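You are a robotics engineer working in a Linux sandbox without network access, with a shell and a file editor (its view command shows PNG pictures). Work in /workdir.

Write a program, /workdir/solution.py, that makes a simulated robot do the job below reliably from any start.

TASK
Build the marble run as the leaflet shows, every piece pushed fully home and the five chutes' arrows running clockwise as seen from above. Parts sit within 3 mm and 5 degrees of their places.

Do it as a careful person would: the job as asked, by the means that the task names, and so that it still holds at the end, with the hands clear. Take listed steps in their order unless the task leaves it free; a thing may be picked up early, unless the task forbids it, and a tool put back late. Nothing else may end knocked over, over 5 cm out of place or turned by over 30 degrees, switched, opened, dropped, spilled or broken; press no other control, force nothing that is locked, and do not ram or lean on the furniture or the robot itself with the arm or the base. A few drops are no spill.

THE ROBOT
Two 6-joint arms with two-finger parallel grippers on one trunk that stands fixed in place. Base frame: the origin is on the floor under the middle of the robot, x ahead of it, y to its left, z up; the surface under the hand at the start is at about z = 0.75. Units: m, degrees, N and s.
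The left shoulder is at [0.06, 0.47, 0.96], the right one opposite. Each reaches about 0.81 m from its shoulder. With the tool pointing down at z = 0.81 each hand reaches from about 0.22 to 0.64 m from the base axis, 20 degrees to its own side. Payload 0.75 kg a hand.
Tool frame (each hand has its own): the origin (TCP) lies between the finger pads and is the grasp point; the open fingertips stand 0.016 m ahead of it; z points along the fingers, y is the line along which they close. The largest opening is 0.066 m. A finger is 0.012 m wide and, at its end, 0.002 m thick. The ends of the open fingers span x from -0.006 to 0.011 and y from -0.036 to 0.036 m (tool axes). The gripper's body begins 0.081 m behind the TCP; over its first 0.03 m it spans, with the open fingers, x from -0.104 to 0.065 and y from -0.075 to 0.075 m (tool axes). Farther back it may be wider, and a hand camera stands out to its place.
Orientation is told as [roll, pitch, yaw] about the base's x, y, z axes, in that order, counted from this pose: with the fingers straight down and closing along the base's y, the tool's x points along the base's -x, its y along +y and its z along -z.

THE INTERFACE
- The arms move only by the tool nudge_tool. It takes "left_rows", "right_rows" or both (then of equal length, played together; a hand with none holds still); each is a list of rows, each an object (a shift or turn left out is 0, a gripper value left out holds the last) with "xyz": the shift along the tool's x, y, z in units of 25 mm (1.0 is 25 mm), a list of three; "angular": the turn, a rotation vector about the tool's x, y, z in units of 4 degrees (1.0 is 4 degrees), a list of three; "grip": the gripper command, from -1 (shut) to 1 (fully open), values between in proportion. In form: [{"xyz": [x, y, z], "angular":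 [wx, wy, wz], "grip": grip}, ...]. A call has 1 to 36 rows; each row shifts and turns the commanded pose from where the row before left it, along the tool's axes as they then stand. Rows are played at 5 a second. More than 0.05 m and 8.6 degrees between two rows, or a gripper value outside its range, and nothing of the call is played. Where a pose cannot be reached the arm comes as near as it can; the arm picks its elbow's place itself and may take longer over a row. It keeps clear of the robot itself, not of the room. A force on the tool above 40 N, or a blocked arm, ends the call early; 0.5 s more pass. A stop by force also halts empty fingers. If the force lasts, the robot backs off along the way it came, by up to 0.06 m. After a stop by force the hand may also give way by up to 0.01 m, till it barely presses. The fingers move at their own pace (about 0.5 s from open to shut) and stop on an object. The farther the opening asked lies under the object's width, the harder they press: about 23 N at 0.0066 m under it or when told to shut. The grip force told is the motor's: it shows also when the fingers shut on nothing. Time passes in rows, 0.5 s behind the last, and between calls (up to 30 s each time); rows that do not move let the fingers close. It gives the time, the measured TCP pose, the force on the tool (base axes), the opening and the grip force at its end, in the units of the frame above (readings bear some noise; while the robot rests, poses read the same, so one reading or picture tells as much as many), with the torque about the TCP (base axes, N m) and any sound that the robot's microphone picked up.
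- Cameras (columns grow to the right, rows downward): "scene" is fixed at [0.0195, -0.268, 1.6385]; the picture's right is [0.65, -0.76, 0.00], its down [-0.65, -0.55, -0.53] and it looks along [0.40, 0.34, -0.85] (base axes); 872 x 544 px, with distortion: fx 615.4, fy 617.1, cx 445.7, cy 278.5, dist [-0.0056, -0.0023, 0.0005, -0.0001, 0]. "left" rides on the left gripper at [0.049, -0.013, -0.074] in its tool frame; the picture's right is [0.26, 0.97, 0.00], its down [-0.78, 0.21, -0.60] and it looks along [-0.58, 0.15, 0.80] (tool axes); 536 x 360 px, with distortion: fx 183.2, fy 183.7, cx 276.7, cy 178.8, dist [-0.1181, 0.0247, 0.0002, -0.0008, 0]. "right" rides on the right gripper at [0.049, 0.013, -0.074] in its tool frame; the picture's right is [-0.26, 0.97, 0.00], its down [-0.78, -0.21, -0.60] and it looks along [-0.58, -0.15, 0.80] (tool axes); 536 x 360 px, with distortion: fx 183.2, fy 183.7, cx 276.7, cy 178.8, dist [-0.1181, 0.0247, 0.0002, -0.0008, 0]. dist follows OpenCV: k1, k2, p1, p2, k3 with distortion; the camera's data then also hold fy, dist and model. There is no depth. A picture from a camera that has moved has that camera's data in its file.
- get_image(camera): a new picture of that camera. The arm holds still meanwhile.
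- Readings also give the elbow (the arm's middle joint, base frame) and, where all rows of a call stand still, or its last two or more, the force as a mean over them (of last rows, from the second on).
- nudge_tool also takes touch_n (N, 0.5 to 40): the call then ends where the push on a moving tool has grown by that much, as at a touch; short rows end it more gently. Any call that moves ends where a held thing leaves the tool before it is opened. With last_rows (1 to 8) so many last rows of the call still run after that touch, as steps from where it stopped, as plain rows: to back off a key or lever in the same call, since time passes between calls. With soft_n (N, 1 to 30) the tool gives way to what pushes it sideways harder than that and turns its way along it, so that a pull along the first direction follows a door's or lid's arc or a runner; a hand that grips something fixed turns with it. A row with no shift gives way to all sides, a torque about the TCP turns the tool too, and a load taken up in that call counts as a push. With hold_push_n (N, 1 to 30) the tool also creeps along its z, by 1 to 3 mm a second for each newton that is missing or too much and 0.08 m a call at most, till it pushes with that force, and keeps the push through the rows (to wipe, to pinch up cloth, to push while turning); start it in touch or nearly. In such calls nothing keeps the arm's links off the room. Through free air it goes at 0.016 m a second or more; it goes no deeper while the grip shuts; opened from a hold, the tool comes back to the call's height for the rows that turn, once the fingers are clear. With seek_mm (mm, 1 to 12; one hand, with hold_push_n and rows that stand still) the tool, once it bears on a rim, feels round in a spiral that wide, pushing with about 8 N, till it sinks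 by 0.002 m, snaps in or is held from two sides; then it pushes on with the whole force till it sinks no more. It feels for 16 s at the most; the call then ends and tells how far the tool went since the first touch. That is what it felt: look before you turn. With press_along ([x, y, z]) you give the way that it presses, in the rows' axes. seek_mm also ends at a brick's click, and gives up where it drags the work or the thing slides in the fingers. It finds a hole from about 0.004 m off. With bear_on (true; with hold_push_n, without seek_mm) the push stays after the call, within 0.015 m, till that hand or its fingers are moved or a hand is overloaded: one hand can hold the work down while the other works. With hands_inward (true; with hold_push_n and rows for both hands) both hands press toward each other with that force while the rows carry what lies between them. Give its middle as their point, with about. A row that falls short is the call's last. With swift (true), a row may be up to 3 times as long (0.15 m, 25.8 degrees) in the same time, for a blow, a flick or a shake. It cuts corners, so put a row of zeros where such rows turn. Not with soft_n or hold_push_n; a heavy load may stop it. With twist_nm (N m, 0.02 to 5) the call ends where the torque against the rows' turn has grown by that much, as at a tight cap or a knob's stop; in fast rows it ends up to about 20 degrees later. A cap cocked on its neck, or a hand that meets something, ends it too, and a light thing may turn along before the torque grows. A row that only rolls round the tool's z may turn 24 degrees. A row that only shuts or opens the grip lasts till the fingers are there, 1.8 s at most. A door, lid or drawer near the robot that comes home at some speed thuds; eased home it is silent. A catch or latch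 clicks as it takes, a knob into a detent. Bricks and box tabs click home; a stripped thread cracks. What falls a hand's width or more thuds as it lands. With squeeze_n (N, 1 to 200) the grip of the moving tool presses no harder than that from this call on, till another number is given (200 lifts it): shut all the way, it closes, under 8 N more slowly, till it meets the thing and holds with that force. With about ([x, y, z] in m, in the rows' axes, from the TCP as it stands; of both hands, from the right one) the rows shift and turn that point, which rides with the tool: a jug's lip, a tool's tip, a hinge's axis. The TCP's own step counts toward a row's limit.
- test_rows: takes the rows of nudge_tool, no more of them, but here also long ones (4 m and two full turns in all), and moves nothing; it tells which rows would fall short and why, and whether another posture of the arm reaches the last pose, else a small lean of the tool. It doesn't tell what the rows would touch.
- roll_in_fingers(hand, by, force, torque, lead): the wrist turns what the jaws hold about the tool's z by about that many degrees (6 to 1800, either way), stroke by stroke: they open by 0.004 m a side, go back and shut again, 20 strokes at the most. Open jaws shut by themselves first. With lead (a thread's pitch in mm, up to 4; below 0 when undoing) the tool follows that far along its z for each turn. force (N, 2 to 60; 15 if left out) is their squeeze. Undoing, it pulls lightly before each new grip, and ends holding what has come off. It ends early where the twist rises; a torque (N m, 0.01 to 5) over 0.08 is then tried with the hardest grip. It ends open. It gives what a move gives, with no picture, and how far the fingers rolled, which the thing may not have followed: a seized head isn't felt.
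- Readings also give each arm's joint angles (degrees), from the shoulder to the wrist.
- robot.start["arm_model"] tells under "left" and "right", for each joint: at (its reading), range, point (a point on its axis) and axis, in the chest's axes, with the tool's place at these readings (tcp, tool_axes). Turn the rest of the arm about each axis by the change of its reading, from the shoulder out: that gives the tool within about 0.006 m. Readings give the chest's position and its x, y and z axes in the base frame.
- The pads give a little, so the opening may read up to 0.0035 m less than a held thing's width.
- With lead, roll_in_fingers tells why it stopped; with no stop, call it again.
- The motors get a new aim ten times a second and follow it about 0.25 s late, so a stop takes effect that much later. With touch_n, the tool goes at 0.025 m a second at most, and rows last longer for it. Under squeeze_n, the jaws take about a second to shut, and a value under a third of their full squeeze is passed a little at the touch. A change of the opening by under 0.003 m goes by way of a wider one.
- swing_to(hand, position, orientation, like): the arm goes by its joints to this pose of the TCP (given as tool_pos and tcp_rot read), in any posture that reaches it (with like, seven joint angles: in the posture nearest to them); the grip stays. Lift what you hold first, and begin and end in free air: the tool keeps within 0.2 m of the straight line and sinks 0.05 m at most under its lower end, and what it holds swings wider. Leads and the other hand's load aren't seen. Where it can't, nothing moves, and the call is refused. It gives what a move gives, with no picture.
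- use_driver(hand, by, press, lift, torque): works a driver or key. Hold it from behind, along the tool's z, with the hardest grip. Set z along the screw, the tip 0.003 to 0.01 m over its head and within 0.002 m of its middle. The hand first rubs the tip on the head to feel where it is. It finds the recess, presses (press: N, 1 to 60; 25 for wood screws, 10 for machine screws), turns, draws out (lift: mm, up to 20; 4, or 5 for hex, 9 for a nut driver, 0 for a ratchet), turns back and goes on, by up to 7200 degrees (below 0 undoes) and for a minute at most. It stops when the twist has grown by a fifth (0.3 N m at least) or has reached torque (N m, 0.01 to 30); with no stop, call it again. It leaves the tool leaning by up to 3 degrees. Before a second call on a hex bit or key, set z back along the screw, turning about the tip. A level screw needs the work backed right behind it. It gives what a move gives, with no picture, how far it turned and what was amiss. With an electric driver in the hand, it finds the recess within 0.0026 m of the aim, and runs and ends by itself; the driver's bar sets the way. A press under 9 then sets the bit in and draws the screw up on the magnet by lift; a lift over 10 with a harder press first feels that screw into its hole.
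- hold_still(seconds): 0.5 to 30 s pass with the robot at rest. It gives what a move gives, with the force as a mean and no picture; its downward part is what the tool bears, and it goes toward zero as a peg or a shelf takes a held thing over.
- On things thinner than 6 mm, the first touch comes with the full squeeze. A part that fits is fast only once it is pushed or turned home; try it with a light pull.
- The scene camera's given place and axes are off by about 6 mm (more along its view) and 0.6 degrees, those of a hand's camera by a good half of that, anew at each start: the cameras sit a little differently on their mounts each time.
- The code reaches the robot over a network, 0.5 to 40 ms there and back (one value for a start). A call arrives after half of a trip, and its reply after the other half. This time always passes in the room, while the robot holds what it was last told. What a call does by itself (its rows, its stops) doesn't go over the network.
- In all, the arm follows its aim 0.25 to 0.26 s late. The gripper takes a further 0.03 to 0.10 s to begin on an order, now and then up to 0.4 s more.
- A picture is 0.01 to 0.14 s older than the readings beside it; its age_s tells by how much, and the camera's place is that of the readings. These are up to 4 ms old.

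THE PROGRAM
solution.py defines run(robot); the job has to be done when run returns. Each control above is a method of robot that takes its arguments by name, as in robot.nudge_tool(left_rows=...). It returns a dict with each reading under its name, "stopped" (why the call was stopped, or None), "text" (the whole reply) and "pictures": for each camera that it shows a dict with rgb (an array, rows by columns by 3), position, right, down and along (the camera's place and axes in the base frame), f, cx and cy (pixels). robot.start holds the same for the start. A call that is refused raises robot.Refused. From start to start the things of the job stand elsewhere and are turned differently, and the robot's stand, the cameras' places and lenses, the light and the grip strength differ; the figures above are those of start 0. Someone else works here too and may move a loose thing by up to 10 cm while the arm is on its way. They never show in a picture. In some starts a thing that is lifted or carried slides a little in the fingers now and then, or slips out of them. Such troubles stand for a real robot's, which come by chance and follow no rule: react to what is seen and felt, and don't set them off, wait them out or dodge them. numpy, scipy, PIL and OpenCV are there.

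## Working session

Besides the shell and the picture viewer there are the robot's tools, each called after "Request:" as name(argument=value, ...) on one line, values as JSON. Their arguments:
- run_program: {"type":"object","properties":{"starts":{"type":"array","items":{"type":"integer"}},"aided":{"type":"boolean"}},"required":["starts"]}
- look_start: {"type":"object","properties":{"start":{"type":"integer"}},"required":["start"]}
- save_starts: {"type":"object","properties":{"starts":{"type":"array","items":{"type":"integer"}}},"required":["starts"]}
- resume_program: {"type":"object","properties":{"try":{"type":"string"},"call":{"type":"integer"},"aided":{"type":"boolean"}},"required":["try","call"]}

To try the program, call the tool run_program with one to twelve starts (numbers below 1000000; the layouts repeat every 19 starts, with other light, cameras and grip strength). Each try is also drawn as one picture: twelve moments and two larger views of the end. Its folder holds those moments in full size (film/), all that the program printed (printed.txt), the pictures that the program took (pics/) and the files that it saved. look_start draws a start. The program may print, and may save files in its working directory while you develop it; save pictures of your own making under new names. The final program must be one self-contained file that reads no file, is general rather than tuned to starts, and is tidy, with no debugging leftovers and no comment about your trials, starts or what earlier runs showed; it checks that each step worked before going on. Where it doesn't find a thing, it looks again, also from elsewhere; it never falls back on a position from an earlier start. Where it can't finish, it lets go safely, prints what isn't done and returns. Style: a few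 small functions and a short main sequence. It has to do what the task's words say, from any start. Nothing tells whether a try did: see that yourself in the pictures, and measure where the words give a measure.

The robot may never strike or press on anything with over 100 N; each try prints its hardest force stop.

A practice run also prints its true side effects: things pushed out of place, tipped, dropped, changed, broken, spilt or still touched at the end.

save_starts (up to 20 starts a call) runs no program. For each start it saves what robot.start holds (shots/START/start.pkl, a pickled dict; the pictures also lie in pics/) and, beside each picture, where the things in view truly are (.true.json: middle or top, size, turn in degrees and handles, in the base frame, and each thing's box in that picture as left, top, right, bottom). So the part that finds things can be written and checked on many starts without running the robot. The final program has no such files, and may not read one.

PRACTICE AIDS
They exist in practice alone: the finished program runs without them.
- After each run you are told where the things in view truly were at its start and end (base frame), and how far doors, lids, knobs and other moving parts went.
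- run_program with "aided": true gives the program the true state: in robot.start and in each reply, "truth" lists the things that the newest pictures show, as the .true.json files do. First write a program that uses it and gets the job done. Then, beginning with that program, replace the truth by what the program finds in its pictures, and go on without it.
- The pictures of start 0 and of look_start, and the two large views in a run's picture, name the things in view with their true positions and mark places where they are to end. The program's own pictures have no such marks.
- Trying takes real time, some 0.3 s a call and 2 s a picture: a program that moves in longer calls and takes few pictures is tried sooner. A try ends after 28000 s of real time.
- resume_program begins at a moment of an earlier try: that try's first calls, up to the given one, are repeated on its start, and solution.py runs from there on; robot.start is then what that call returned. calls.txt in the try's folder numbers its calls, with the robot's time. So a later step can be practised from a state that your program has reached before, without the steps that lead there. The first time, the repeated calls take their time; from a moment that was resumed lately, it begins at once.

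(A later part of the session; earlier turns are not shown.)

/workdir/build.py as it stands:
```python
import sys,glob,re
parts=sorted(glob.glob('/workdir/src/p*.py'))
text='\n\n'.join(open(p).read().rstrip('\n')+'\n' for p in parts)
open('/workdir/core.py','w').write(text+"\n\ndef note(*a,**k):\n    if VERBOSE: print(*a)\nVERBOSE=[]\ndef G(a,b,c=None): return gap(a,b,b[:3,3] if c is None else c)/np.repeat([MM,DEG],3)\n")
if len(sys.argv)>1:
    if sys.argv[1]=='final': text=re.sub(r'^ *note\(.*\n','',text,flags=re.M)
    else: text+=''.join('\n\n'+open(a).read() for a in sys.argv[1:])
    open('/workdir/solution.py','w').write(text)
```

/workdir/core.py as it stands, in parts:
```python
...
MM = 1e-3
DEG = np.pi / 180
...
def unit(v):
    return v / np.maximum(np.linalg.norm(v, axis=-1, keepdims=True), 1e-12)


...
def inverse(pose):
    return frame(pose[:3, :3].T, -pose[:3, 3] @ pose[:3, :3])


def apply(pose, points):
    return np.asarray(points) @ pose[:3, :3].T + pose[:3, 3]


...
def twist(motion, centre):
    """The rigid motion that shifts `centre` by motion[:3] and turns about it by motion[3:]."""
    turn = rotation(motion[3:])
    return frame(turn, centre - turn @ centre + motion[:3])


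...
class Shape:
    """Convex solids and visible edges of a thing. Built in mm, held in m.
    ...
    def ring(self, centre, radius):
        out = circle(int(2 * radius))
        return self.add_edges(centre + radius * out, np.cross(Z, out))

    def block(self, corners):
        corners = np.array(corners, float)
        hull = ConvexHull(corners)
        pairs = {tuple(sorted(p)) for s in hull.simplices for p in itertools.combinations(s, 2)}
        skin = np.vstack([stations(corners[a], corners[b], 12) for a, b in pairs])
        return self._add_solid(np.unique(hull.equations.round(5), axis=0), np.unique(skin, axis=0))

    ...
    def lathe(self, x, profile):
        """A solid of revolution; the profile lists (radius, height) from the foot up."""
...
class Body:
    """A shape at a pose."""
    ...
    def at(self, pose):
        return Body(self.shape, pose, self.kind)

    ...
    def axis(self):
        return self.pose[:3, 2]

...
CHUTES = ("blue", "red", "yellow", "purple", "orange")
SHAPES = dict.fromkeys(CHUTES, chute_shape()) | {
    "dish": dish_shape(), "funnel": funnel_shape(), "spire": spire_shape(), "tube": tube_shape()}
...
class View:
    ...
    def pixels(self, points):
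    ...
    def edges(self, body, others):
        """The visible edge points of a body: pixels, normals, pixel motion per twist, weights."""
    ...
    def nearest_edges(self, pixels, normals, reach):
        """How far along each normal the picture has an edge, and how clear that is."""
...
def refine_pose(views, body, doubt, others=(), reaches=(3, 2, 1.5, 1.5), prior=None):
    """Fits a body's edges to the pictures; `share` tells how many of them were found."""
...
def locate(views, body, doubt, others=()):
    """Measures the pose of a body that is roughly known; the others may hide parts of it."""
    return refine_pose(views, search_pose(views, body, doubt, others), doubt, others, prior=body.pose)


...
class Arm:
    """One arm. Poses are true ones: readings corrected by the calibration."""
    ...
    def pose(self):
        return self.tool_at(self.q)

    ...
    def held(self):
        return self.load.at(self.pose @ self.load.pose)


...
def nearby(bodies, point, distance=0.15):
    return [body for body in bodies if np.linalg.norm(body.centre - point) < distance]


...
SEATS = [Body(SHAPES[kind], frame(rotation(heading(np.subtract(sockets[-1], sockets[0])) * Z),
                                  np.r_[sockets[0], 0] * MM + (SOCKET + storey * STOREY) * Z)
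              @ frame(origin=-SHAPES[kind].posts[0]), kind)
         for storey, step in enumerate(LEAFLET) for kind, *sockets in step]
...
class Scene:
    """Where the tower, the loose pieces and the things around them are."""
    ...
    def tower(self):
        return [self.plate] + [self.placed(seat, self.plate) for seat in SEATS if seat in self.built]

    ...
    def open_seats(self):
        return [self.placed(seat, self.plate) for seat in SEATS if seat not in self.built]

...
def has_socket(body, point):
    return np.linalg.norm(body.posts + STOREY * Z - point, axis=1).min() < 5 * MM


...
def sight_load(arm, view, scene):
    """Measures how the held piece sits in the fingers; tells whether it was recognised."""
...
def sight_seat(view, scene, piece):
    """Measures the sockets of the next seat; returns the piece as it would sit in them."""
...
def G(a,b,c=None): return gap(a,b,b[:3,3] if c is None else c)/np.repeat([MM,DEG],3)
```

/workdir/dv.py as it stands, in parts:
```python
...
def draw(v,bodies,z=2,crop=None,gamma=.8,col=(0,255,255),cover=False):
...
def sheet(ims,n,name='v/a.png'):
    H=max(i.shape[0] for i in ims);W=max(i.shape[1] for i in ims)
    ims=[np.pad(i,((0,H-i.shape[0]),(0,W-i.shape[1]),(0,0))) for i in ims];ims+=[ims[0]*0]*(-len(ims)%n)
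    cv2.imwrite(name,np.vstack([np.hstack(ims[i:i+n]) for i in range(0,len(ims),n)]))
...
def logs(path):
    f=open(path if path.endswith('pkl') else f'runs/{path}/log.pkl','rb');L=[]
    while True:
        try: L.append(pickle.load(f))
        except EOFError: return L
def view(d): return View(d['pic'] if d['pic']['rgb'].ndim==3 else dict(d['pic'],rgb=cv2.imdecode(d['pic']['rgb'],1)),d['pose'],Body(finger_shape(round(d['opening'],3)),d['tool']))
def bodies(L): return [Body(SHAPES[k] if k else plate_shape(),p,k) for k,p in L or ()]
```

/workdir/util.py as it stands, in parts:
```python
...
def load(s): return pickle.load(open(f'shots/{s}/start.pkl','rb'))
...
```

View /workdir/v/a.png

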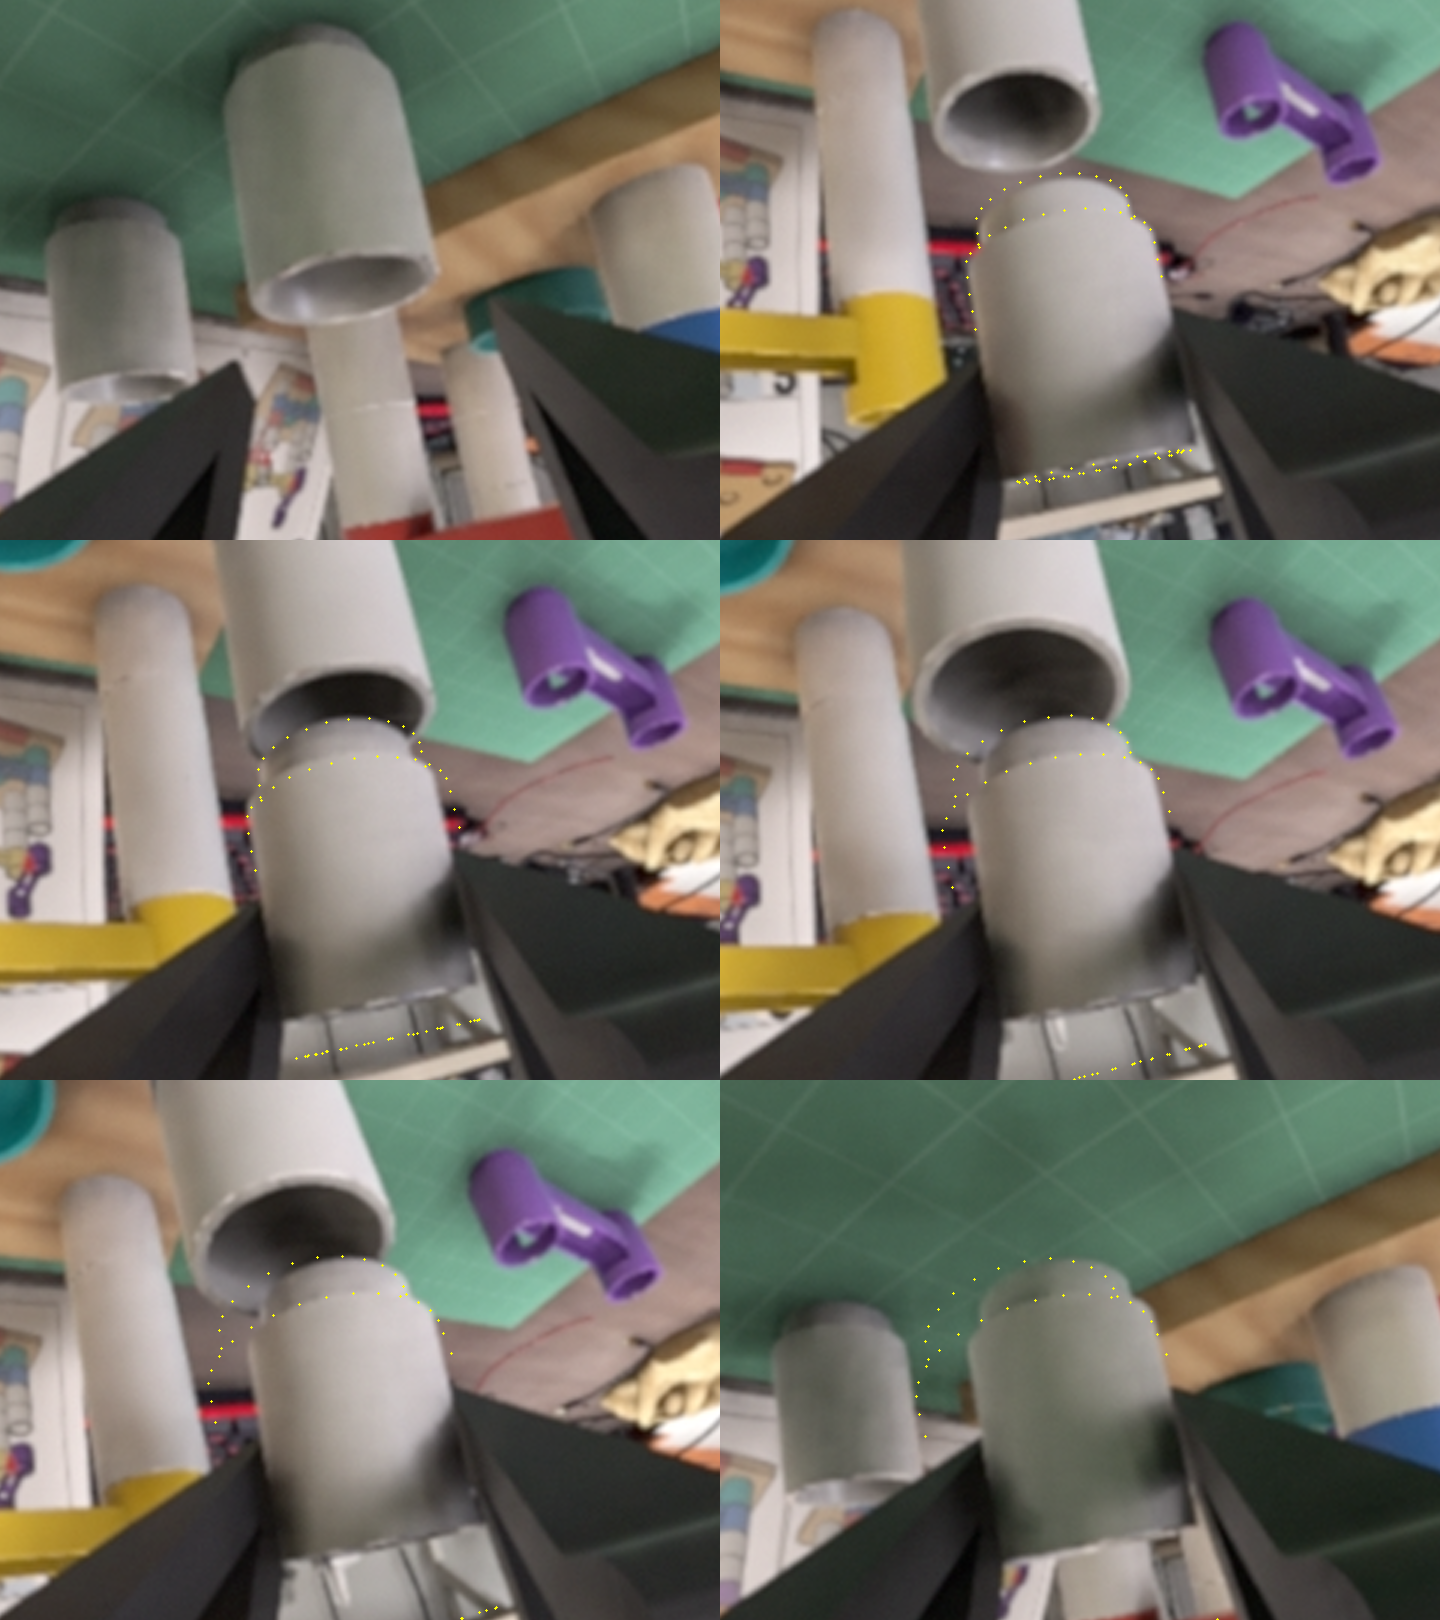

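```bash
cd /workdir && cat > ih0.py <<'E'
from dv import *
import glob
out=[]
for r in sorted(glob.glob('runs/01[78]*')+glob.glob('runs/02[013]*')):
    L=logs(r+'/log.pkl')
    for i,d in enumerate(L):
        if d['held'] and not L[i-1]['held']:
            seq=[d]
            for e in L[i+1:i+2]:
                if e['held']: seq.append(e)
            out.append((r[5:],L[i-1]['truth'],seq))
pickle.dump(out,open('ih.pkl','wb'));print(len(out),Counter(s[0]['held'][0][0] for _,_,s in out))
E
python ih0.py; cat > ih1.py <<'E'
from dv import *
import sys
from multiprocessing import Pool
D=pickle.load(open('ih.pkl','rb'))
def slipcov(held,tool):
    axes=tool[:3,:3].T
    turns = np.array([4 * axes[1], 1.5 * np.cross(axes[1], held.axis), 2 * held.axis * (not held.shape.round)]) * DEG
    slips = np.block([[axes * [[2], [0.7], [2]] * MM, np.zeros((3, 3))],[np.cross(turns, held.centre - tool[:3, 3]), turns]])
    return slips.T@slips
def work(i):
    r,_,seq=D[i];d=seq[0];load=inverse(d['tool'])@d['held'][0][1];res=[]
    for d in seq:
        v=view(d);held=bodies(d['held'])[0].at(d['tool']@load);oth=nearby(bodies(d['tower'])+bodies(d['loose']),held.centre,.2)
        C=slipcov(held,d['tool'])
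        for w in(.3,4):
            f=locate([v],held,w*C,oth);res.append(np.r_[f.share,G(inverse(d['tool'])@f.body.pose,load,np.array([.0035,0,.007])),(f.body.posts-held.posts).mean(0)@d['tool'][:3,:3]/MM])
    return r,seq[0]['n'],held.kind,np.arctan2(-load[0,2],-load[2,2])/DEG,np.array(res)
if __name__=='__main__':
    R=Pool(2).map(work,range(len(D)),8);pickle.dump(R,open('ih1.pkl','wb'))
E
export OMP_NUM_THREADS=1; time python ih1.py; cat > ih2.py <<'E'
from dv import *
R=pickle.load(open('ih1.pkl','rb'));np.set_printoptions(precision=1)
for k in('tube','dish','chute','funnel','spire'):
  for lo,hi in((0,15),(15,32),(32,44),(44,80),(80,200)):
    A=np.array([r[4][:2] for r in R if (r[2] if r[2] not in CHUTES else 'chute')==k and lo<=abs(r[3])<hi])
    if len(A)>2: print(k,lo,hi,len(A),'share',np.percentile(A[:,0,0]*100,[0,10,50]).round(),'narrow',A[:,0,1:7].mean(0),A[:,0,1:7].std(0),'wide',A[:,1,1:7].mean(0),A[:,1,1:7].std(0))
E
python ih2.py
```

```text
859 Counter({'tube': 457, 'blue': 73, 'yellow': 58, 'purple': 47, 'orange': 47, 'spire': 46, 'dish': 45, 'red': 45, 'funnel': 41})
tube 0 15 6 share [77. 80. 83.] narrow [ 0.2  0.1  0.7  0.  -0.5 -0. ] [0.6 0.1 1.3 0.1 0.6 0. ] wide [ 0.2  0.1  0.9  0.1 -0.4 -0. ] [0.5 0.1 1.6 0.1 0.5 0. ]
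tube 15 32 242 share [51. 62. 71.] narrow [-0.3  0.1  0.1 -0.1 -0.4  0. ] [0.4 0.1 0.4 0.2 0.4 0.1] wide [-0.3  0.1  0.3 -0.  -0.4  0. ] [0.4 0.2 0.7 0.3 0.5 0.1]
tube 32 44 147 share [50. 56. 67.] narrow [-0.4  0.1  0.2 -0.1  0.1  0.1] [0.4 0.1 0.5 0.2 0.7 0.1] wide [-0.6  0.1  0.7 -0.1  0.4  0.1] [0.6 0.3 1.1 0.4 1.4 0.3]
tube 44 80 42 share [50. 61. 72.] narrow [-0.1  0.1  0.3 -0.1  0.2  0.1] [1.  0.2 0.8 0.2 1.2 0.2] wide [-0.3  0.2  0.1 -0.1  0.4  0.1] [1.  0.5 2.2 0.5 2.1 0.6]
tube 80 200 20 share [34. 61. 72.] narrow [-0.6  0.1  0.1 -0.   0.5  0. ] [0.8 0.2 0.4 0.1 1.1 0.3] wide [-1.2  0.2  1.   0.   1.4 -0.5] [1.5 0.3 1.9 1.4 2.2 1.6]
dish 0 15 6 share [68. 69. 71.] narrow [ 0.1  0.2  0.1  0.1 -0.3  0.3] [0.3 0.1 0.3 0.2 0.2 0.2] wide [ 0.1  0.3  0.2  0.3 -0.4  0.3] [0.3 0.2 0.3 0.3 0.2 0.2]
dish 15 32 31 share [57. 63. 67.] narrow [-0.4  0.1  0.3  0.   0.   0.2] [0.4 0.2 0.4 0.6 0.6 0.5] wide [-0.7  0.4  1.1  0.4 -0.2  0.2] [0.5 0.4 0.7 0.8 0.6 0.6]
dish 32 44 8 share [65. 66. 79.] narrow [-0.4  0.1  0.1  0.3 -0.6 -0. ] [0.3 0.1 0.6 0.7 1.  1.1] wide [-0.5  0.2  0.4  0.5 -0.5  0.1] [0.3 0.2 0.6 0.7 1.1 1.1]
chute 0 15 29 share [69. 73. 83.] narrow [ 0.1  0.2  0.1  0.  -0.2 -0.2] [0.6 0.1 0.4 0.3 0.5 0.9] wide [ 0.   0.3  0.2  0.2 -0.2 -0.2] [0.6 0.2 0.5 0.5 0.6 0.9]
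chute 15 32 167 share [23. 63. 70.] narrow [-0.5  0.2  0.2 -0.1  0.2  0.1] [0.4 0.2 0.5 0.3 0.8 0.6] wide [-0.7  0.3  0.8 -0.   0.2  0.1] [0.8 0.4 1.3 0.5 1.2 0.6]
chute 32 44 47 share [61. 65. 70.] narrow [-0.6  0.2  0.2 -0.2  0.2 -0.1] [0.6 0.2 0.6 0.6 1.  0.6] wide [-0.7  0.3  0.6 -0.1  0.1 -0. ] [0.7 0.3 0.9 0.8 1.  0.8]
chute 44 80 19 share [63. 68. 75.] narrow [-0.2  0.2  0.3 -0.2 -0.5  0.3] [0.6 0.2 0.6 0.5 0.9 0.7] wide [-0.2  0.2  0.5 -0.1 -0.5  0.3] [0.6 0.3 0.9 0.7 1.2 0.9]
chute 80 200 8 share [68. 69. 75.] narrow [-0.2  0.1  0.4 -0.2 -0.4  0. ] [0.6 0.3 0.4 0.5 0.7 0.3] wide [-0.6  0.3  0.7 -0.1 -0.1  0.1] [1.3 0.4 0.7 0.6 0.8 0.6]
funnel 15 32 11 share [62. 62. 70.] narrow [-0.5  0.1  0.3 -0.1 -0.4  0. ] [0.7 0.2 0.2 0.3 0.5 0.1] wide [-0.6  0.   0.5 -0.  -0.6  0. ] [0.9 0.3 0.3 0.5 0.5 0.2]
funnel 32 44 14 share [66. 67. 71.] narrow [-0.4  0.   0.7 -0.  -0.5  0. ] [0.6 0.2 0.4 0.2 1.  0.1] wide [-0.5  0.1  0.9 -0.  -0.6  0. ] [0.7 0.3 0.4 0.3 1.1 0.2]
funnel 44 80 16 share [71. 78. 84.] narrow [-0.2  0.3  0.5 -0.2 -0.1  0.2] [0.5 0.1 0.4 0.3 1.2 0.3] wide [-0.3  0.3  0.6 -0.2 -0.1  0.2] [0.5 0.1 0.6 0.3 1.2 0.4]
spire 15 32 19 share [44. 52. 64.] narrow [-0.2  0.1 -0.1 -0.  -1.   0. ] [0.4 0.2 0.8 0.2 0.6 0.1] wide [ 0.3  0.2 -0.7 -0.3 -3.6  0.1] [0.6 0.2 1.2 0.7 1.5 0.3]
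spire 32 44 16 share [36. 45. 57.] narrow [ 0.2 -0.1 -0.6  0.   0.  -0. ] [0.5 0.1 0.4 0.2 0.3 0.1] wide [ 0.9  0.  -1.5  0.3 -3.  -0.2] [0.6 0.2 0.8 0.9 1.7 0.6]
spire 44 80 10 share [46. 52. 60.] narrow [-0.1  0.1 -0.4  0.1 -0.6 -0.1] [0.4 0.1 0.6 0.1 0.7 0.2] wide [ 0.  -0.  -0.5  0.5 -2.7 -0.5] [0.6 0.2 0.9 0.5 1.3 0.7]
real	0m37.228s
user	1m7.706s
sys	0m5.097s
```

```bash
cd /workdir && cat > ih3.py <<'E'
from dv import *
import sys
D=pickle.load(open('ih.pkl','rb'));R=pickle.load(open('ih1.pkl','rb'))
from ih1 import slipcov
ims=[]
for k,lo,hi in(('tube',15,32),('tube',38,60),('dish',15,44),('spire',15,30),('spire',32,44),('spire',44,80)):
    I=[i for i,r in enumerate(R) if r[2]==k and lo<=abs(r[3])<hi][:60]
    sharp=lambda i:np.percentile(abs(cv2.Laplacian(cv2.GaussianBlur(cv2.imdecode(D[i][2][0]['pic']['rgb'],0),(0,0),.7).astype(np.float32),-1)),99.5)
    i=max(I,key=sharp);d=D[i][2][0];v=view(d);h=bodies(d['held'])[0];f=locate([v],h,.3*slipcov(h,d['tool']))
    u=v.pixels(apply(f.body.pose,[0,0,.02]));ims.append(draw(v,[f.body],4,crop=(u[0]-62,u[1]-72,124,144)));print(R[i][:4],f.share)
sheet(ims,3)
E
python ih3.py
```

```text
('017_start2', 155, 'tube', 28.251530399485432) 0.6568882119370886
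('018_start55', 136, 'tube', 40.96821578475218) 0.7911659368462821
('018_start40', 121, 'dish', 35.00499772444786) 0.8808156743585895
('023_start205', 421, 'spire', 27.88627509329761) 0.6666666666666666
('018_start40', 404, 'spire', 34.64529024485941) 0.573156670402705
('017_start6', 403, 'spire', 52.82760238625775) 0.5246818007246573
```

View /workdir/v/a.png

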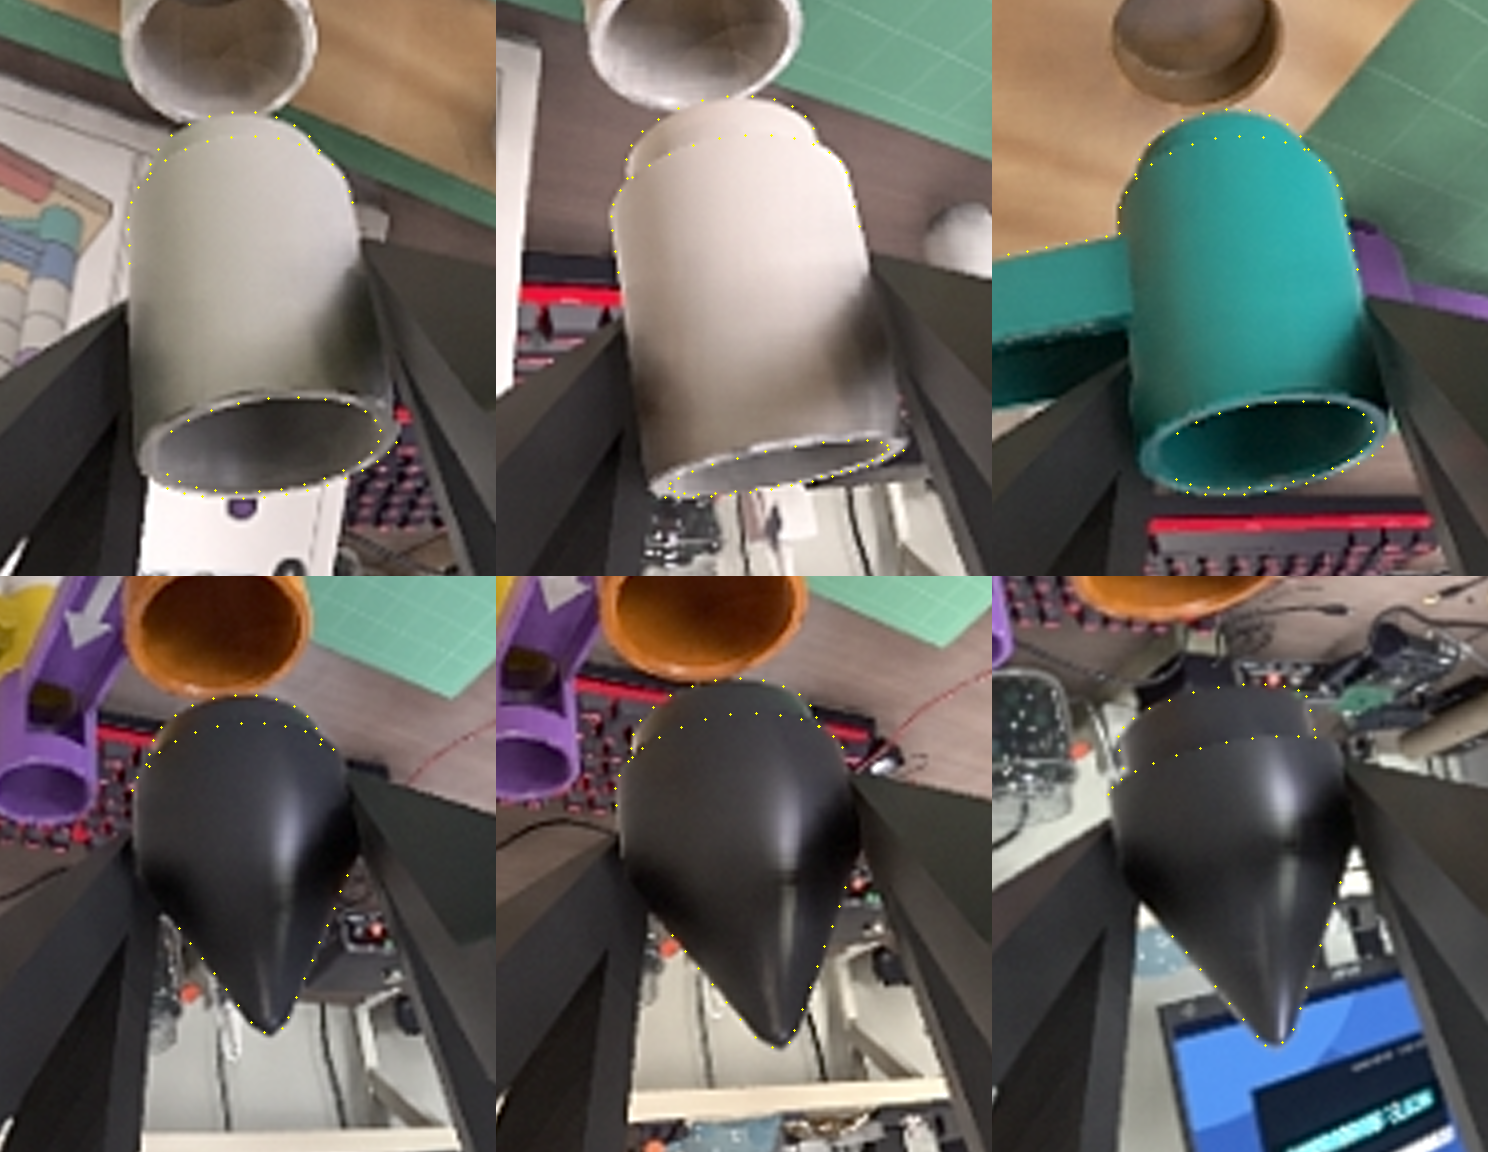

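```bash
cd /workdir && cat > ih4.py <<'E'
from dv import *
import sys
from ih1 import slipcov,D
kind=sys.argv[1]
S=[]
for r,_,seq in [x for x in D if x[2][0]['held'][0][0]==kind][::5 if kind=='tube' else 1]:
    d=seq[0];h=bodies(d['held'])[0]
    if h.axis[2]>.9: S.append((view(d),h,d['tool']))
def make(p):
    s=Shape(middle=SHAPES[kind].middle/MM)
    spig=[(p[0],p[1]),(p[0],p[2]),(p[3],p[2])]
    if kind=='tube': return s.lathe(0,spig+[(p[3],p[4])]).ring((0,0,p[6]),p[5])
    if kind=='spire': return s.lathe(0,spig+[(p[3],p[4]),(p[5],p[6])])
def ev(p):
    sh=make(p);out=[]
    for v,h,t in S:
        b=Body(sh,h.pose,kind);f=refine_pose([v],b,.3*slipcov(b,t),reaches=(4,3,2,1.5,1.5))
        px,n,m,w=v.edges(f.body,[]);o,c=v.nearest_edges(px,n,1.5)
        out.append(np.r_[(w*(c>.25)*np.exp(-o*o/2/.7**2)).sum()/w.sum(),f.share,G(inverse(t)@f.body.pose,inverse(t)@h.pose,np.array([.0035,0,.007]))[[0,1,2,4]]])
    return np.mean(out,0)
p=np.array([13.2,.3,8,16,44,13.55,44] if kind=='tube' else [13.2,.3,8,16,18.5,1.7,44]);best=ev(p);print(p,best,flush=True)
for step in(.4,.4,.2,.2,.1):
    for i in range(len(p)):
        for s in(-1,1):
            moved=False
            while True:
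                q=p.copy();q[i]+=s*step;e=ev(q)
                if e[0]<=best[0]+.001: break
                p,best,moved=q,e,True
            if moved: break
    print(p,best,flush=True)
E
export OMP_NUM_THREADS=1; (python ih4.py tube > a1.txt & python ih4.py spire > a2.txt; wait); cat a1.txt a2.txt
```

```text
[13.2   0.3   8.   16.   44.   13.55 44.  ] [ 0.65  0.71 -0.23  0.05  0.09 -0.16]
[12.4   0.3   8.   16.   43.2  13.95 44.  ] [ 0.72  0.78  0.1   0.11 -0.59  0.12]
[12.8   0.7   8.   16.   43.2  13.95 44.  ] [ 0.73  0.78  0.08  0.11 -0.59  0.05]
[12.8   0.7   8.   16.   43.2  13.95 44.  ] [ 0.73  0.78  0.08  0.11 -0.59  0.05]
[12.8   0.7   8.   16.   43.2  13.95 44.  ] [ 0.73  0.78  0.08  0.11 -0.59  0.05]
[12.9   0.7   8.   15.9  43.3  13.95 44.  ] [ 0.74  0.79  0.09  0.1  -0.62  0.02]
[13.2  0.3  8.  16.  18.5  1.7 44. ] [ 0.54  0.6  -0.04  0.04 -0.36 -0.5 ]
[12.4  0.3  7.6 16.  18.9  2.1 44. ] [ 0.61  0.66  0.28  0.04 -0.04  0.17]
[12.8  0.3  7.2 16.  19.3  2.1 44. ] [ 0.61  0.66  0.03  0.01  0.19 -0.14]
[12.8  0.3  7.4 16.  19.3  2.1 44. ] [ 0.62  0.66  0.07  0.02  0.16 -0.22]
[12.8  0.3  7.4 16.  19.3  2.1 44. ] [ 0.62  0.66  0.07  0.02  0.16 -0.22]
[12.8  0.3  7.4 16.  19.3  2.1 44. ] [ 0.62  0.66  0.07  0.02  0.16 -0.22]
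```

```bash
cd /workdir && cat > ih5.py <<'E'
"""usage: ih5.py [slide_mm turn_deg]: error of held-vs-socket at the second look"""
from dv import *
import sys,core
from multiprocessing import Pool
D=[x for x in pickle.load(open('ih.pkl','rb')) if len(x[2])==2 and x[2][1]['truth'] and not (x[0]=='021_start3' and x[2][0]['n']>210)]
slide,turn=(map(float,sys.argv[1:3]) if len(sys.argv)>2 else (0,0))
if slide or turn: D=D[::3]
class A:
    held=Arm.held
def mid(b): return apply(b.pose,[.04085*(b.kind=='dish'),0,.022])
def work(i):
    r,_,seq=D[i];d=seq[0];a=A();h=bodies(d['held'])[0];t=d['tool']
    s=np.sign(np.cross(h.centre-t[:3,3],-Z)@t[:3,1]) if not h.shape.round else (-1)**i
    h=h.at(inverse(twist(np.r_[-slide*MM*Z,s*turn*DEG*t[:3,1]],apply(t,[.0035,0,.007])))@h.pose)
    a.load=a.gripped=h.at(inverse(t)@h.pose)
    sc=Scene(d['tower'][0][1]);sc.built=SEATS[:len(d['tower'])-1];sc.loose=bodies(d['loose'])
    for d in seq:
        v=view(d);a.pose=d['tool']
        if not sight_load(a,v,sc): return r,d['n'],h.kind,np.full(3,np.nan)
        try: seated=sight_seat(v,sc,a.held)
        except Setback: return r,d['n'],h.kind,np.full(3,np.nan)
    P=np.array([t['centre'] for t in d['truth']])
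    def off(b,lim=.009):
        e=P-mid(b);e=e[np.linalg.norm(e,axis=1).argmin()];return e if np.linalg.norm(e)<lim else None
    seat=sc.open_seats[0]
    below=[b for b in sc.tower[1:] if any(has_socket(b,p) for p in seat.posts)] or sc.tower[1:]
    o=[off(b) for b in below];o=[x for x in o if x is not None];th=off(bodies(d['held'])[0],.02)
    if not o or th is None: return None
    true=mid(bodies(d['held'])[0])+th-(mid(seat)+np.mean(o,0))
    e=mid(a.held)-mid(seated)-true;f=unit(np.cross(a.pose[:3,1],Z))
    return r,d['n'],h.kind,np.array([e@f,e@np.cross(Z,f),e[2]])/MM
if __name__=='__main__':
    R=[r for r in Pool(2).map(work,range(len(D)),8) if r]
    for k in('tube','dish','chute','funnel','spire'):
        E=np.array([r[3] for r in R if (r[2] if r[2] not in CHUTES else 'chute')==k]);ok=np.isfinite(E[:,0]);E=E[ok];n=np.linalg.norm(E[:,:2],axis=1)
        if len(E): print(k.ljust(6),len(E),'refused',(~ok).sum(),'median',np.median(E,0),'sd',E.std(0),'lateral 50/90/100',np.percentile(n,[50,90,100]),'>2.5:',(np.linalg.norm(E,axis=1)>2.5).sum(),'>4:',(np.linalg.norm(E,axis=1)>4).sum())
    if not slide: print([(r[0],r[1],r[2],r[3].round(1).tolist()) for r in R if not np.linalg.norm(r[3])<3])
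E
export OMP_NUM_THREADS=1; python build.py; time python ih5.py; python ih5.py 4 3; python ih5.py 12 10
```

```text
tube   51 refused 0 median [0.54 0.17 0.49] sd [1.88 1.73 0.56] lateral 50/90/100 [1.63 4.62 6.05] >2.5: 20 >4: 6
dish   7 refused 0 median [-0.61  3.95 -0.61] sd [1.3  3.29 0.52] lateral 50/90/100 [4.49 5.46 5.72] >2.5: 6 >4: 5
chute  35 refused 0 median [0.15 0.28 0.19] sd [1.79 1.94 0.65] lateral 50/90/100 [2.03 4.6  6.41] >2.5: 14 >4: 5
tube   13 refused 0 median [0.97 0.91 0.52] sd [2.18 1.92 0.51] lateral 50/90/100 [2.85 5.17 5.82] >2.5: 7 >4: 3
tube   12 refused 11 median [-1.06  1.47  0.69] sd [2.13 1.96 8.31] lateral 50/90/100 [2.88 5.34 5.92] >2.5: 9 >4: 5Traceback (most recent call last):
  File "/workdir/ih5.py", line 35, in <module>
    E=np.array([r[3] for r in R if (r[2] if r[2] not in CHUTES else 'chute')==k]);ok=np.isfinite(E[:,0]);E=E[ok];n=np.linalg.norm(E[:,:2],axis=1)
                                                                                                 ~^^^^^
IndexError: too many indices for array: array is 1-dimensional, but 2 were indexed

real	0m44.543s
user	1m26.626s
sys	0m0.459s
Traceback (most recent call last):
  File "/workdir/ih5.py", line 35, in <module>
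    E=np.array([r[3] for r in R if (r[2] if r[2] not in CHUTES else 'chute')==k]);ok=np.isfinite(E[:,0]);E=E[ok];n=np.linalg.norm(E[:,:2],axis=1)
                                                                                                 ~^^^^^
IndexError: too many indices for array: array is 1-dimensional, but 2 were indexed
Traceback (most recent call last):
  File "/workdir/ih5.py", line 35, in <module>
    E=np.array([r[3] for r in R if (r[2] if r[2] not in CHUTES else 'chute')==k]);ok=np.isfinite(E[:,0]);E=E[ok];n=np.linalg.norm(E[:,:2],axis=1)
                                                                                                 ~^^^^^
IndexError: too many indices for array: array is 1-dimensional, but 2 were indexed
```

```bash
cd /workdir && ls && wc -l src/*.py && cat src/p9_work.py
```

```text
__pycache__
a1.txt
a2.txt
a3.txt
build.py
cal1.pkl
cal1.py
cal2.py
cal3.py
cb.py
cc.py
close.pkl
col.py
core.py
cov.py
cov1.pkl
cov2.pkl
cov2.py
cov3.pkl
cov4.pkl
d1.txt
d2.txt
det.py
dev.py
dr.py
dr2.py
dv.py
e1.py
ed.py
fg.py
final_019.py
fing.pkl
fing.py
fing2.py
fing3.py
fit0.py
fit1.py
fr.py
fr2.py
g1.py
g2.py
hb.py
hy.py
hy2.py
hy3.py
ih.pkl
ih0.py
ih1.pkl
ih1.py
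ih2.py
ih3.py
ih4.py
ih5.py
kin.py
lf.py
lf2.py
lint.py
notes.txt
pics
pl.py
pl2.py
pl3.py
runs
s2.py
s3.py
sh.py
shots
sl.py
solution.py
sp.py
sp2.py
sp3.py
sp4.py
src
src_017
src_018
src_019
st.py
st2.py
start0
t1.py
t2.py
t3.py
t4.py
tr.py
tt.py
util.py
v
vt.py
x1.py
x2.py
x3.py
x4.py
x5.py
x6.py
x7.py
xdev.py
zz.py
   84 src/p1_geometry.py
  260 src/p2_shapes.py
  184 src/p3_vision.py
  241 src/p4_arm.py
   98 src/p5_survey.py
  112 src/p6_pieces.py
  116 src/p7_scene.py
  255 src/p8_plan.py
  287 src/p9_work.py
 1637 total
# ------------------------------------------------------------- keeping track

def has_socket(body, point):
    return np.linalg.norm(body.posts + STOREY * Z - point, axis=1).min() < 5 * MM


def forget_moved(views, scene):
    """Forgets the pieces that the views should show but don't, unless others still stand on them."""
    for piece in scene.loose + scene.tower[:0:-1]:
        others = scene.others(piece)
        if any(has_socket(piece, post) for other in others for post in other.posts):
            continue
        close_views = [view for view in best_views(views, piece.centre, others, 4) if nearby([piece], view.eye, 0.33)]
        if len(close_views) > 1 and colour_share(close_views, piece, others) < 0.6:
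            fit = locate(close_views, piece, doubt_about(piece, 2, 1.5), others)
            if fit.count > 80 and fit.share < 0.4:
                note("  forget", piece.kind, (piece.centre / MM).round(), fit.share)
                scene.forget(piece)


def find_tower(views, scene):
    """Finds the tower again, in case its plate has been moved."""
    tower, close_views = Assembly(scene.tower, scene.plate.centre), best_views(views, scene.plate.centre, [], 4)
    guesses = [scene.plate.pose, *(pose for pose in map(find_plate, views) if pose is not None)][:3]
    doubt = spread([5, 5, 0.5], [0.2, 0.2, 4])
    fits = [locate(close_views, Body(tower, pose @ inverse(scene.plate.pose)), doubt, scene.loose) for pose in guesses]
    best = max(fits, key=lambda fit: fit.share)
    note("  tower", [round(fit.share, 2) for fit in fits], G(best.body.pose, np.eye(4), scene.plate.centre))
    if best.share < 0.4:
        raise Setback("the tower isn't in sight")
    scene.move_tower(best.body.pose)


def find_in_seat(views, scene):
    """Looks for a missing piece in the next seat; returns it in a list if it is there."""
    seat = scene.open_seats[0]
    if seat.kind not in scene.missing or nearby(scene.loose, seat.centre, 20 * MM):
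        return []
    others = scene.others(seat)
    fit = locate(best_views(views, seat.centre, others), seat, doubt_about(seat, 2.5, 3), others)
    return [fit.body] if fit.share > 0.55 else []


def search(arms, scene, shift):
    """Looks around for things that have moved, and for the pieces whose places aren't known."""
    views = []
    for arm in sorted(arms, key=is_parked):
        views += tour(arm, scene, shift)
        find_tower(views, scene)
        forget_moved(views, scene)
        scene.loose += find_in_seat(views, scene)
        scene.loose += find_pieces(views, scene)
        note("  searched", arm.name, "missing", scene.missing)
        if not scene.missing:
            return
    for storey in range(len(LEAFLET)):
        scene.loose += find_pieces(views, scene, storey)


def sight_load(arm, view, scene):
    """Measures how the held piece sits in the fingers; tells whether it was recognised."""
    held, axes = arm.held, arm.pose[:3, :3].T
    turns = np.array([4 * axes[1], 1.5 * np.cross(axes[1], held.axis), 2 * held.axis * (not held.shape.round)]) * DEG
    slips = np.block([[axes * [[2], [0.7], [2]] * MM, np.zeros((3, 3))],
                      [np.cross(turns, held.centre - arm.pose[:3, 3]), turns]])
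    fits = [locate([view], held, width * slips.T @ slips, scene.others(held)) for width in (0.3, 4)]
    fit = fits[1] if fits[1].share > fits[0].share + 0.03 else fits[0]
    note("    load", [(round(f.share, 2), round(f.count)) for f in fits], G(inverse(arm.pose) @ fit.body.pose, arm.load.pose, np.array([.0035, 0, .007])))
    if fit.share > 0.45:
        arm.load = fit.body.at(inverse(arm.pose) @ fit.body.pose)
    return fit.share > 0.45


def sight_socket(view, tower, socket, around):
    """Corrects a socket's place by the piece that it belongs to."""
    for body in tower:
        if has_socket(body, socket):
            others = around + [other for other in tower[-5:] if other is not body]
            fit = refine_pose([view], body, doubt_about(body, [0.6, 0.6, 0.2], 0.3), others)
            return apply(fit.body.pose @ inverse(body.pose), socket)
    return socket


def sight_seat(view, scene, piece):
    """Measures the sockets of the next seat; returns the piece as it would sit in them."""
    seat = scene.open_seats[0]
    around, top = [piece, *nearby(scene.loose, seat.centre)], Assembly(scene.tower[-9:], seat.centre)
    fit = locate([view], Body(top, np.eye(4)), spread([2, 2, 0.6], [0.2, 0.2, 0.8]), around)
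    if fit.share < 0.45:
        raise Setback("the tower isn't as expected")
    motion = fit.body.pose
    tower = [body.at(motion @ body.pose) for body in scene.tower]
    sockets = [sight_socket(view, tower, socket, around) for socket in apply(motion, seat.posts)]
    note("    seat", round(fit.share, 2), round(fit.count), G(motion, np.eye(4), seat.centre), ((sockets - apply(motion, seat.posts)) / MM).ravel())
    scene.move_tower(motion)
    axes = rotation(np.cross(piece.axis, motion[:3, 2])) @ piece.pose[:3, :3]
    if len(sockets) == 2:
        axes = rotation(np.cross(axes[:, 0], unit(sockets[1] - sockets[0]))) @ axes
    return piece.at(frame(axes, np.mean(sockets, 0) - axes @ piece.shape.posts.mean(0)))


# ------------------------------------------------------------------- working

def is_parked(arm):
    return abs(arm.q - REST).max() < 3 * DEG


def park(arm, scene):
    if not is_parked(arm):
        arm.follow(plan_route(arm, REST, scene.heights()))


def hover(arm, scene, pose, opening=None):
    """Goes to a little above a pose, higher with a long piece that might droop, and looks from there."""
    height = HIGH_HOVER if arm.load and not arm.load.shape.round else HOVER
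    arm.follow(plan_route(arm, arm.posture(shifted(pose, height * Z)), scene.heights()), opening=opening)
    return arm.look()


def release(arm, opening):
    arm.grip(opening)
    arm.load = None
    arm.follow(ladder(arm, arm.q)[:3], pace=0.3)


def squared(load, grip):
    """A piece, in the tool's frame, as the closing fingers centre and straighten it."""
    post = min(load.shape.posts, key=lambda post: abs(post[0] - grip[0, 3]))
    pinched = apply(load.pose, post + grip[2, 3] * Z)
    return load.at(twist(np.r_[-pinched * Y, np.cross(load.axis, load.axis * [1, 0, 1])], pinched) @ load.pose)


def pick_up(move, scene):
    """Checks from above that the piece is still there, and grips it."""
    arm, piece = move.arm, move.piece
    view = hover(arm, scene, piece.pose @ move.grip, move.opening)
    fit = locate([view], piece, doubt_about(piece, [2.5, 2.5, 1], 1.5), scene.others(piece))
    note("    pick", round(fit.share, 2), round(fit.count), G(fit.body.pose, piece.pose, piece.centre))
    scene.loose.remove(piece)
    if fit.share < 0.5:
        raise Setback(f"the {piece.kind} piece isn't where it was")
    pose = fit.body.pose @ move.grip
    arm.settle(shifted(pose, 0.85 * HOVER * Z))
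    arm.ease_to(pose)
    note("    at", G(arm.pose, pose))
    arm.grip(0)
    if arm.opening < 1.4 * piece.shape.holds[0, 2]:
        release(arm, move.opening)
        raise Setback(f"the fingers missed the {piece.kind} piece")
    arm.load = squared(piece.at(inverse(arm.pose) @ fit.body.pose), move.grip)
    note("    closed", arm.opening, G(arm.pose, pose))


def put_down(arm, scene, goal, tool):
    """Sets the held piece on the board or the desk, with the tool as planned if it can't be turned to suit."""
    sight_load(arm, hover(arm, scene, tool), scene)
    pose = goal @ inverse(arm.load.pose)
    if arm.leeway(pose) < -2 * DEG:
        pose = shifted(tool, (arm.load.at(goal).skin[:, 2].min() - apply(tool, arm.load.skin)[:, 2].min()) * Z)
    arm.settle(shifted(pose, 20 * MM * Z))
    arm.ease_to(shifted(pose, 3 * MM * Z))
    for newtons in (0.7, 2, 3.5):
        if arm.pose[2, 3] > pose[2, 3] + 1 * MM:
            arm.press(pose, newtons)
    note("    down", G(arm.pose, pose))
    scene.loose.append(arm.held)
    release(arm, opening_for(arm.load.shape))


def line_up(arm, seated):
    """Brings the held piece's spigots just over their sockets."""
    home = seated.pose @ inverse(arm.load.pose)
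    for height in (3.5, 2.5, 2, 1.5):
        arm.settle(shifted(home, (SOCKET + height * MM) * Z))
        misses = arm.held.posts - seated.posts
        note("      line", (misses / MM).ravel())
        if np.linalg.norm(misses[:, :2], axis=1).max() < 0.7 * MM:
            break


def push_home(arm, seated):
    """Lowers the held piece, and presses it only once it has entered; tells whether it is home."""
    home = seated.pose @ inverse(arm.load.pose)
    for height, newtons, highest in ((5, 0, 9.9), (2, 0, 6.5), (0, 3, 6.5), (0, 6, 4)):
        arm.press(shifted(home, height * MM * Z), newtons)
        note("      push", height, newtons, ((arm.held.posts - seated.posts) / MM).ravel())
        if arm.pose[2, 3] - home[2, 3] > highest * MM:
            return False
    arm.press(home, 2)
    return True


def insert(arm, scene, tool):
    """Fits the held piece into the next seat; later attempts feel around the measured place."""
    view = hover(arm, scene, tool)
    for attempt, offset in enumerate([0 * X, 0 * X, 0 * X, *circle(5)]):
        if not sight_load(arm, view, scene):
            raise Setback(f"the {arm.load.kind} piece has shifted in the fingers")
        seated = sight_seat(view, scene, arm.held)
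        if attempt:
            seated = seated.at(shifted(seated.pose, offset * MM))
            line_up(arm, seated)
            if push_home(arm, seated):
                return
            arm.ease_to(shifted(arm.pose, SOCKET * Z))
        arm.settle(shifted(seated.pose @ inverse(arm.load.pose), 2 * SOCKET * Z))
        view = arm.look()
    raise Setback(f"the {arm.load.kind} piece doesn't go in")


def check_seated(arm, scene, piece):
    """Looks at a piece that was let go in its seat, and counts it as built if it is home."""
    view = arm.look()
    fit = locate([view], piece, doubt_about(piece, 1.5, 1), scene.others(piece))
    misses = fit.body.posts - sight_seat(view, scene, fit.body).posts
    note("    check", round(fit.share, 2), round(fit.count), (misses / MM).ravel())
    if fit.share < 0.45 or abs(misses).max() > 2.5 * MM:
        scene.loose += [fit.body] if fit.share > 0.3 else []
        raise Setback(f"the {piece.kind} piece isn't seen to be home")
    scene.fill_next_seat()


def carry_out(move, scene):
    arm = move.arm
    try:
        pick_up(move, scene)
        if move.final:
            insert(arm, scene, move.tool)
            piece = arm.held
            release(arm, opening_for(piece.shape))
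            check_seated(arm, scene, piece)
        else:
            put_down(arm, scene, move.goal, move.tool)
    except Setback:
        scene.bad_poses.append(shifted(arm.pose, -HOVER / 2 * Z))
        free_hand(move, scene)
        raise


def free_hand(move, scene):
    """After a setback, puts a piece that is still held back where it came from."""
    arm = move.arm
    for _ in range(3):
        with contextlib.suppress(Setback):
            if arm.load and arm.opening < 15 * MM:
                release(arm, move.opening)
            elif arm.load:
                put_down(arm, scene, move.piece.pose, move.piece.pose @ move.grip)
    if arm.load:
        release(arm, move.opening)


def build(arms, scene):
    """Fills the seats in their order, looking around anew after each setback."""
    tries, in_doubt = Counter(), False
    while scene.open_seats:
        stage = len(scene.built)
        tries[stage] += 1 + in_doubt
        if tries[stage] > 14:
            raise Setback("too many tries without headway")
        try:
            if in_doubt or scene.missing:
                search(arms, scene, 25 * MM * circle(7)[tries.total() % 7])
            move, in_doubt = next_move(arms, scene), False
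            for arm in arms:
                if arm is not move.arm:
                    park(arm, scene)
            carry_out(move, scene)
        except Setback as setback:
            print(f"Trying again: {setback}.")
            in_doubt = True


def run(robot):
    arms, scene = [Arm(robot, "left"), Arm(robot, "right")], None
    try:
        for arm in arms:
            arm.swing(REST)
        scene = survey(arms)
        build(arms, scene)
        print("The marble run is built.")
    except Setback as setback:
        unbuilt = scene.open_seats if scene else SEATS
        print(f"Not finished: {setback}. Not in place: {', '.join(seat.kind for seat in unbuilt)}.")
    for arm in arms if scene else ():
        with contextlib.suppress(Setback):
            park(arm, scene)
```

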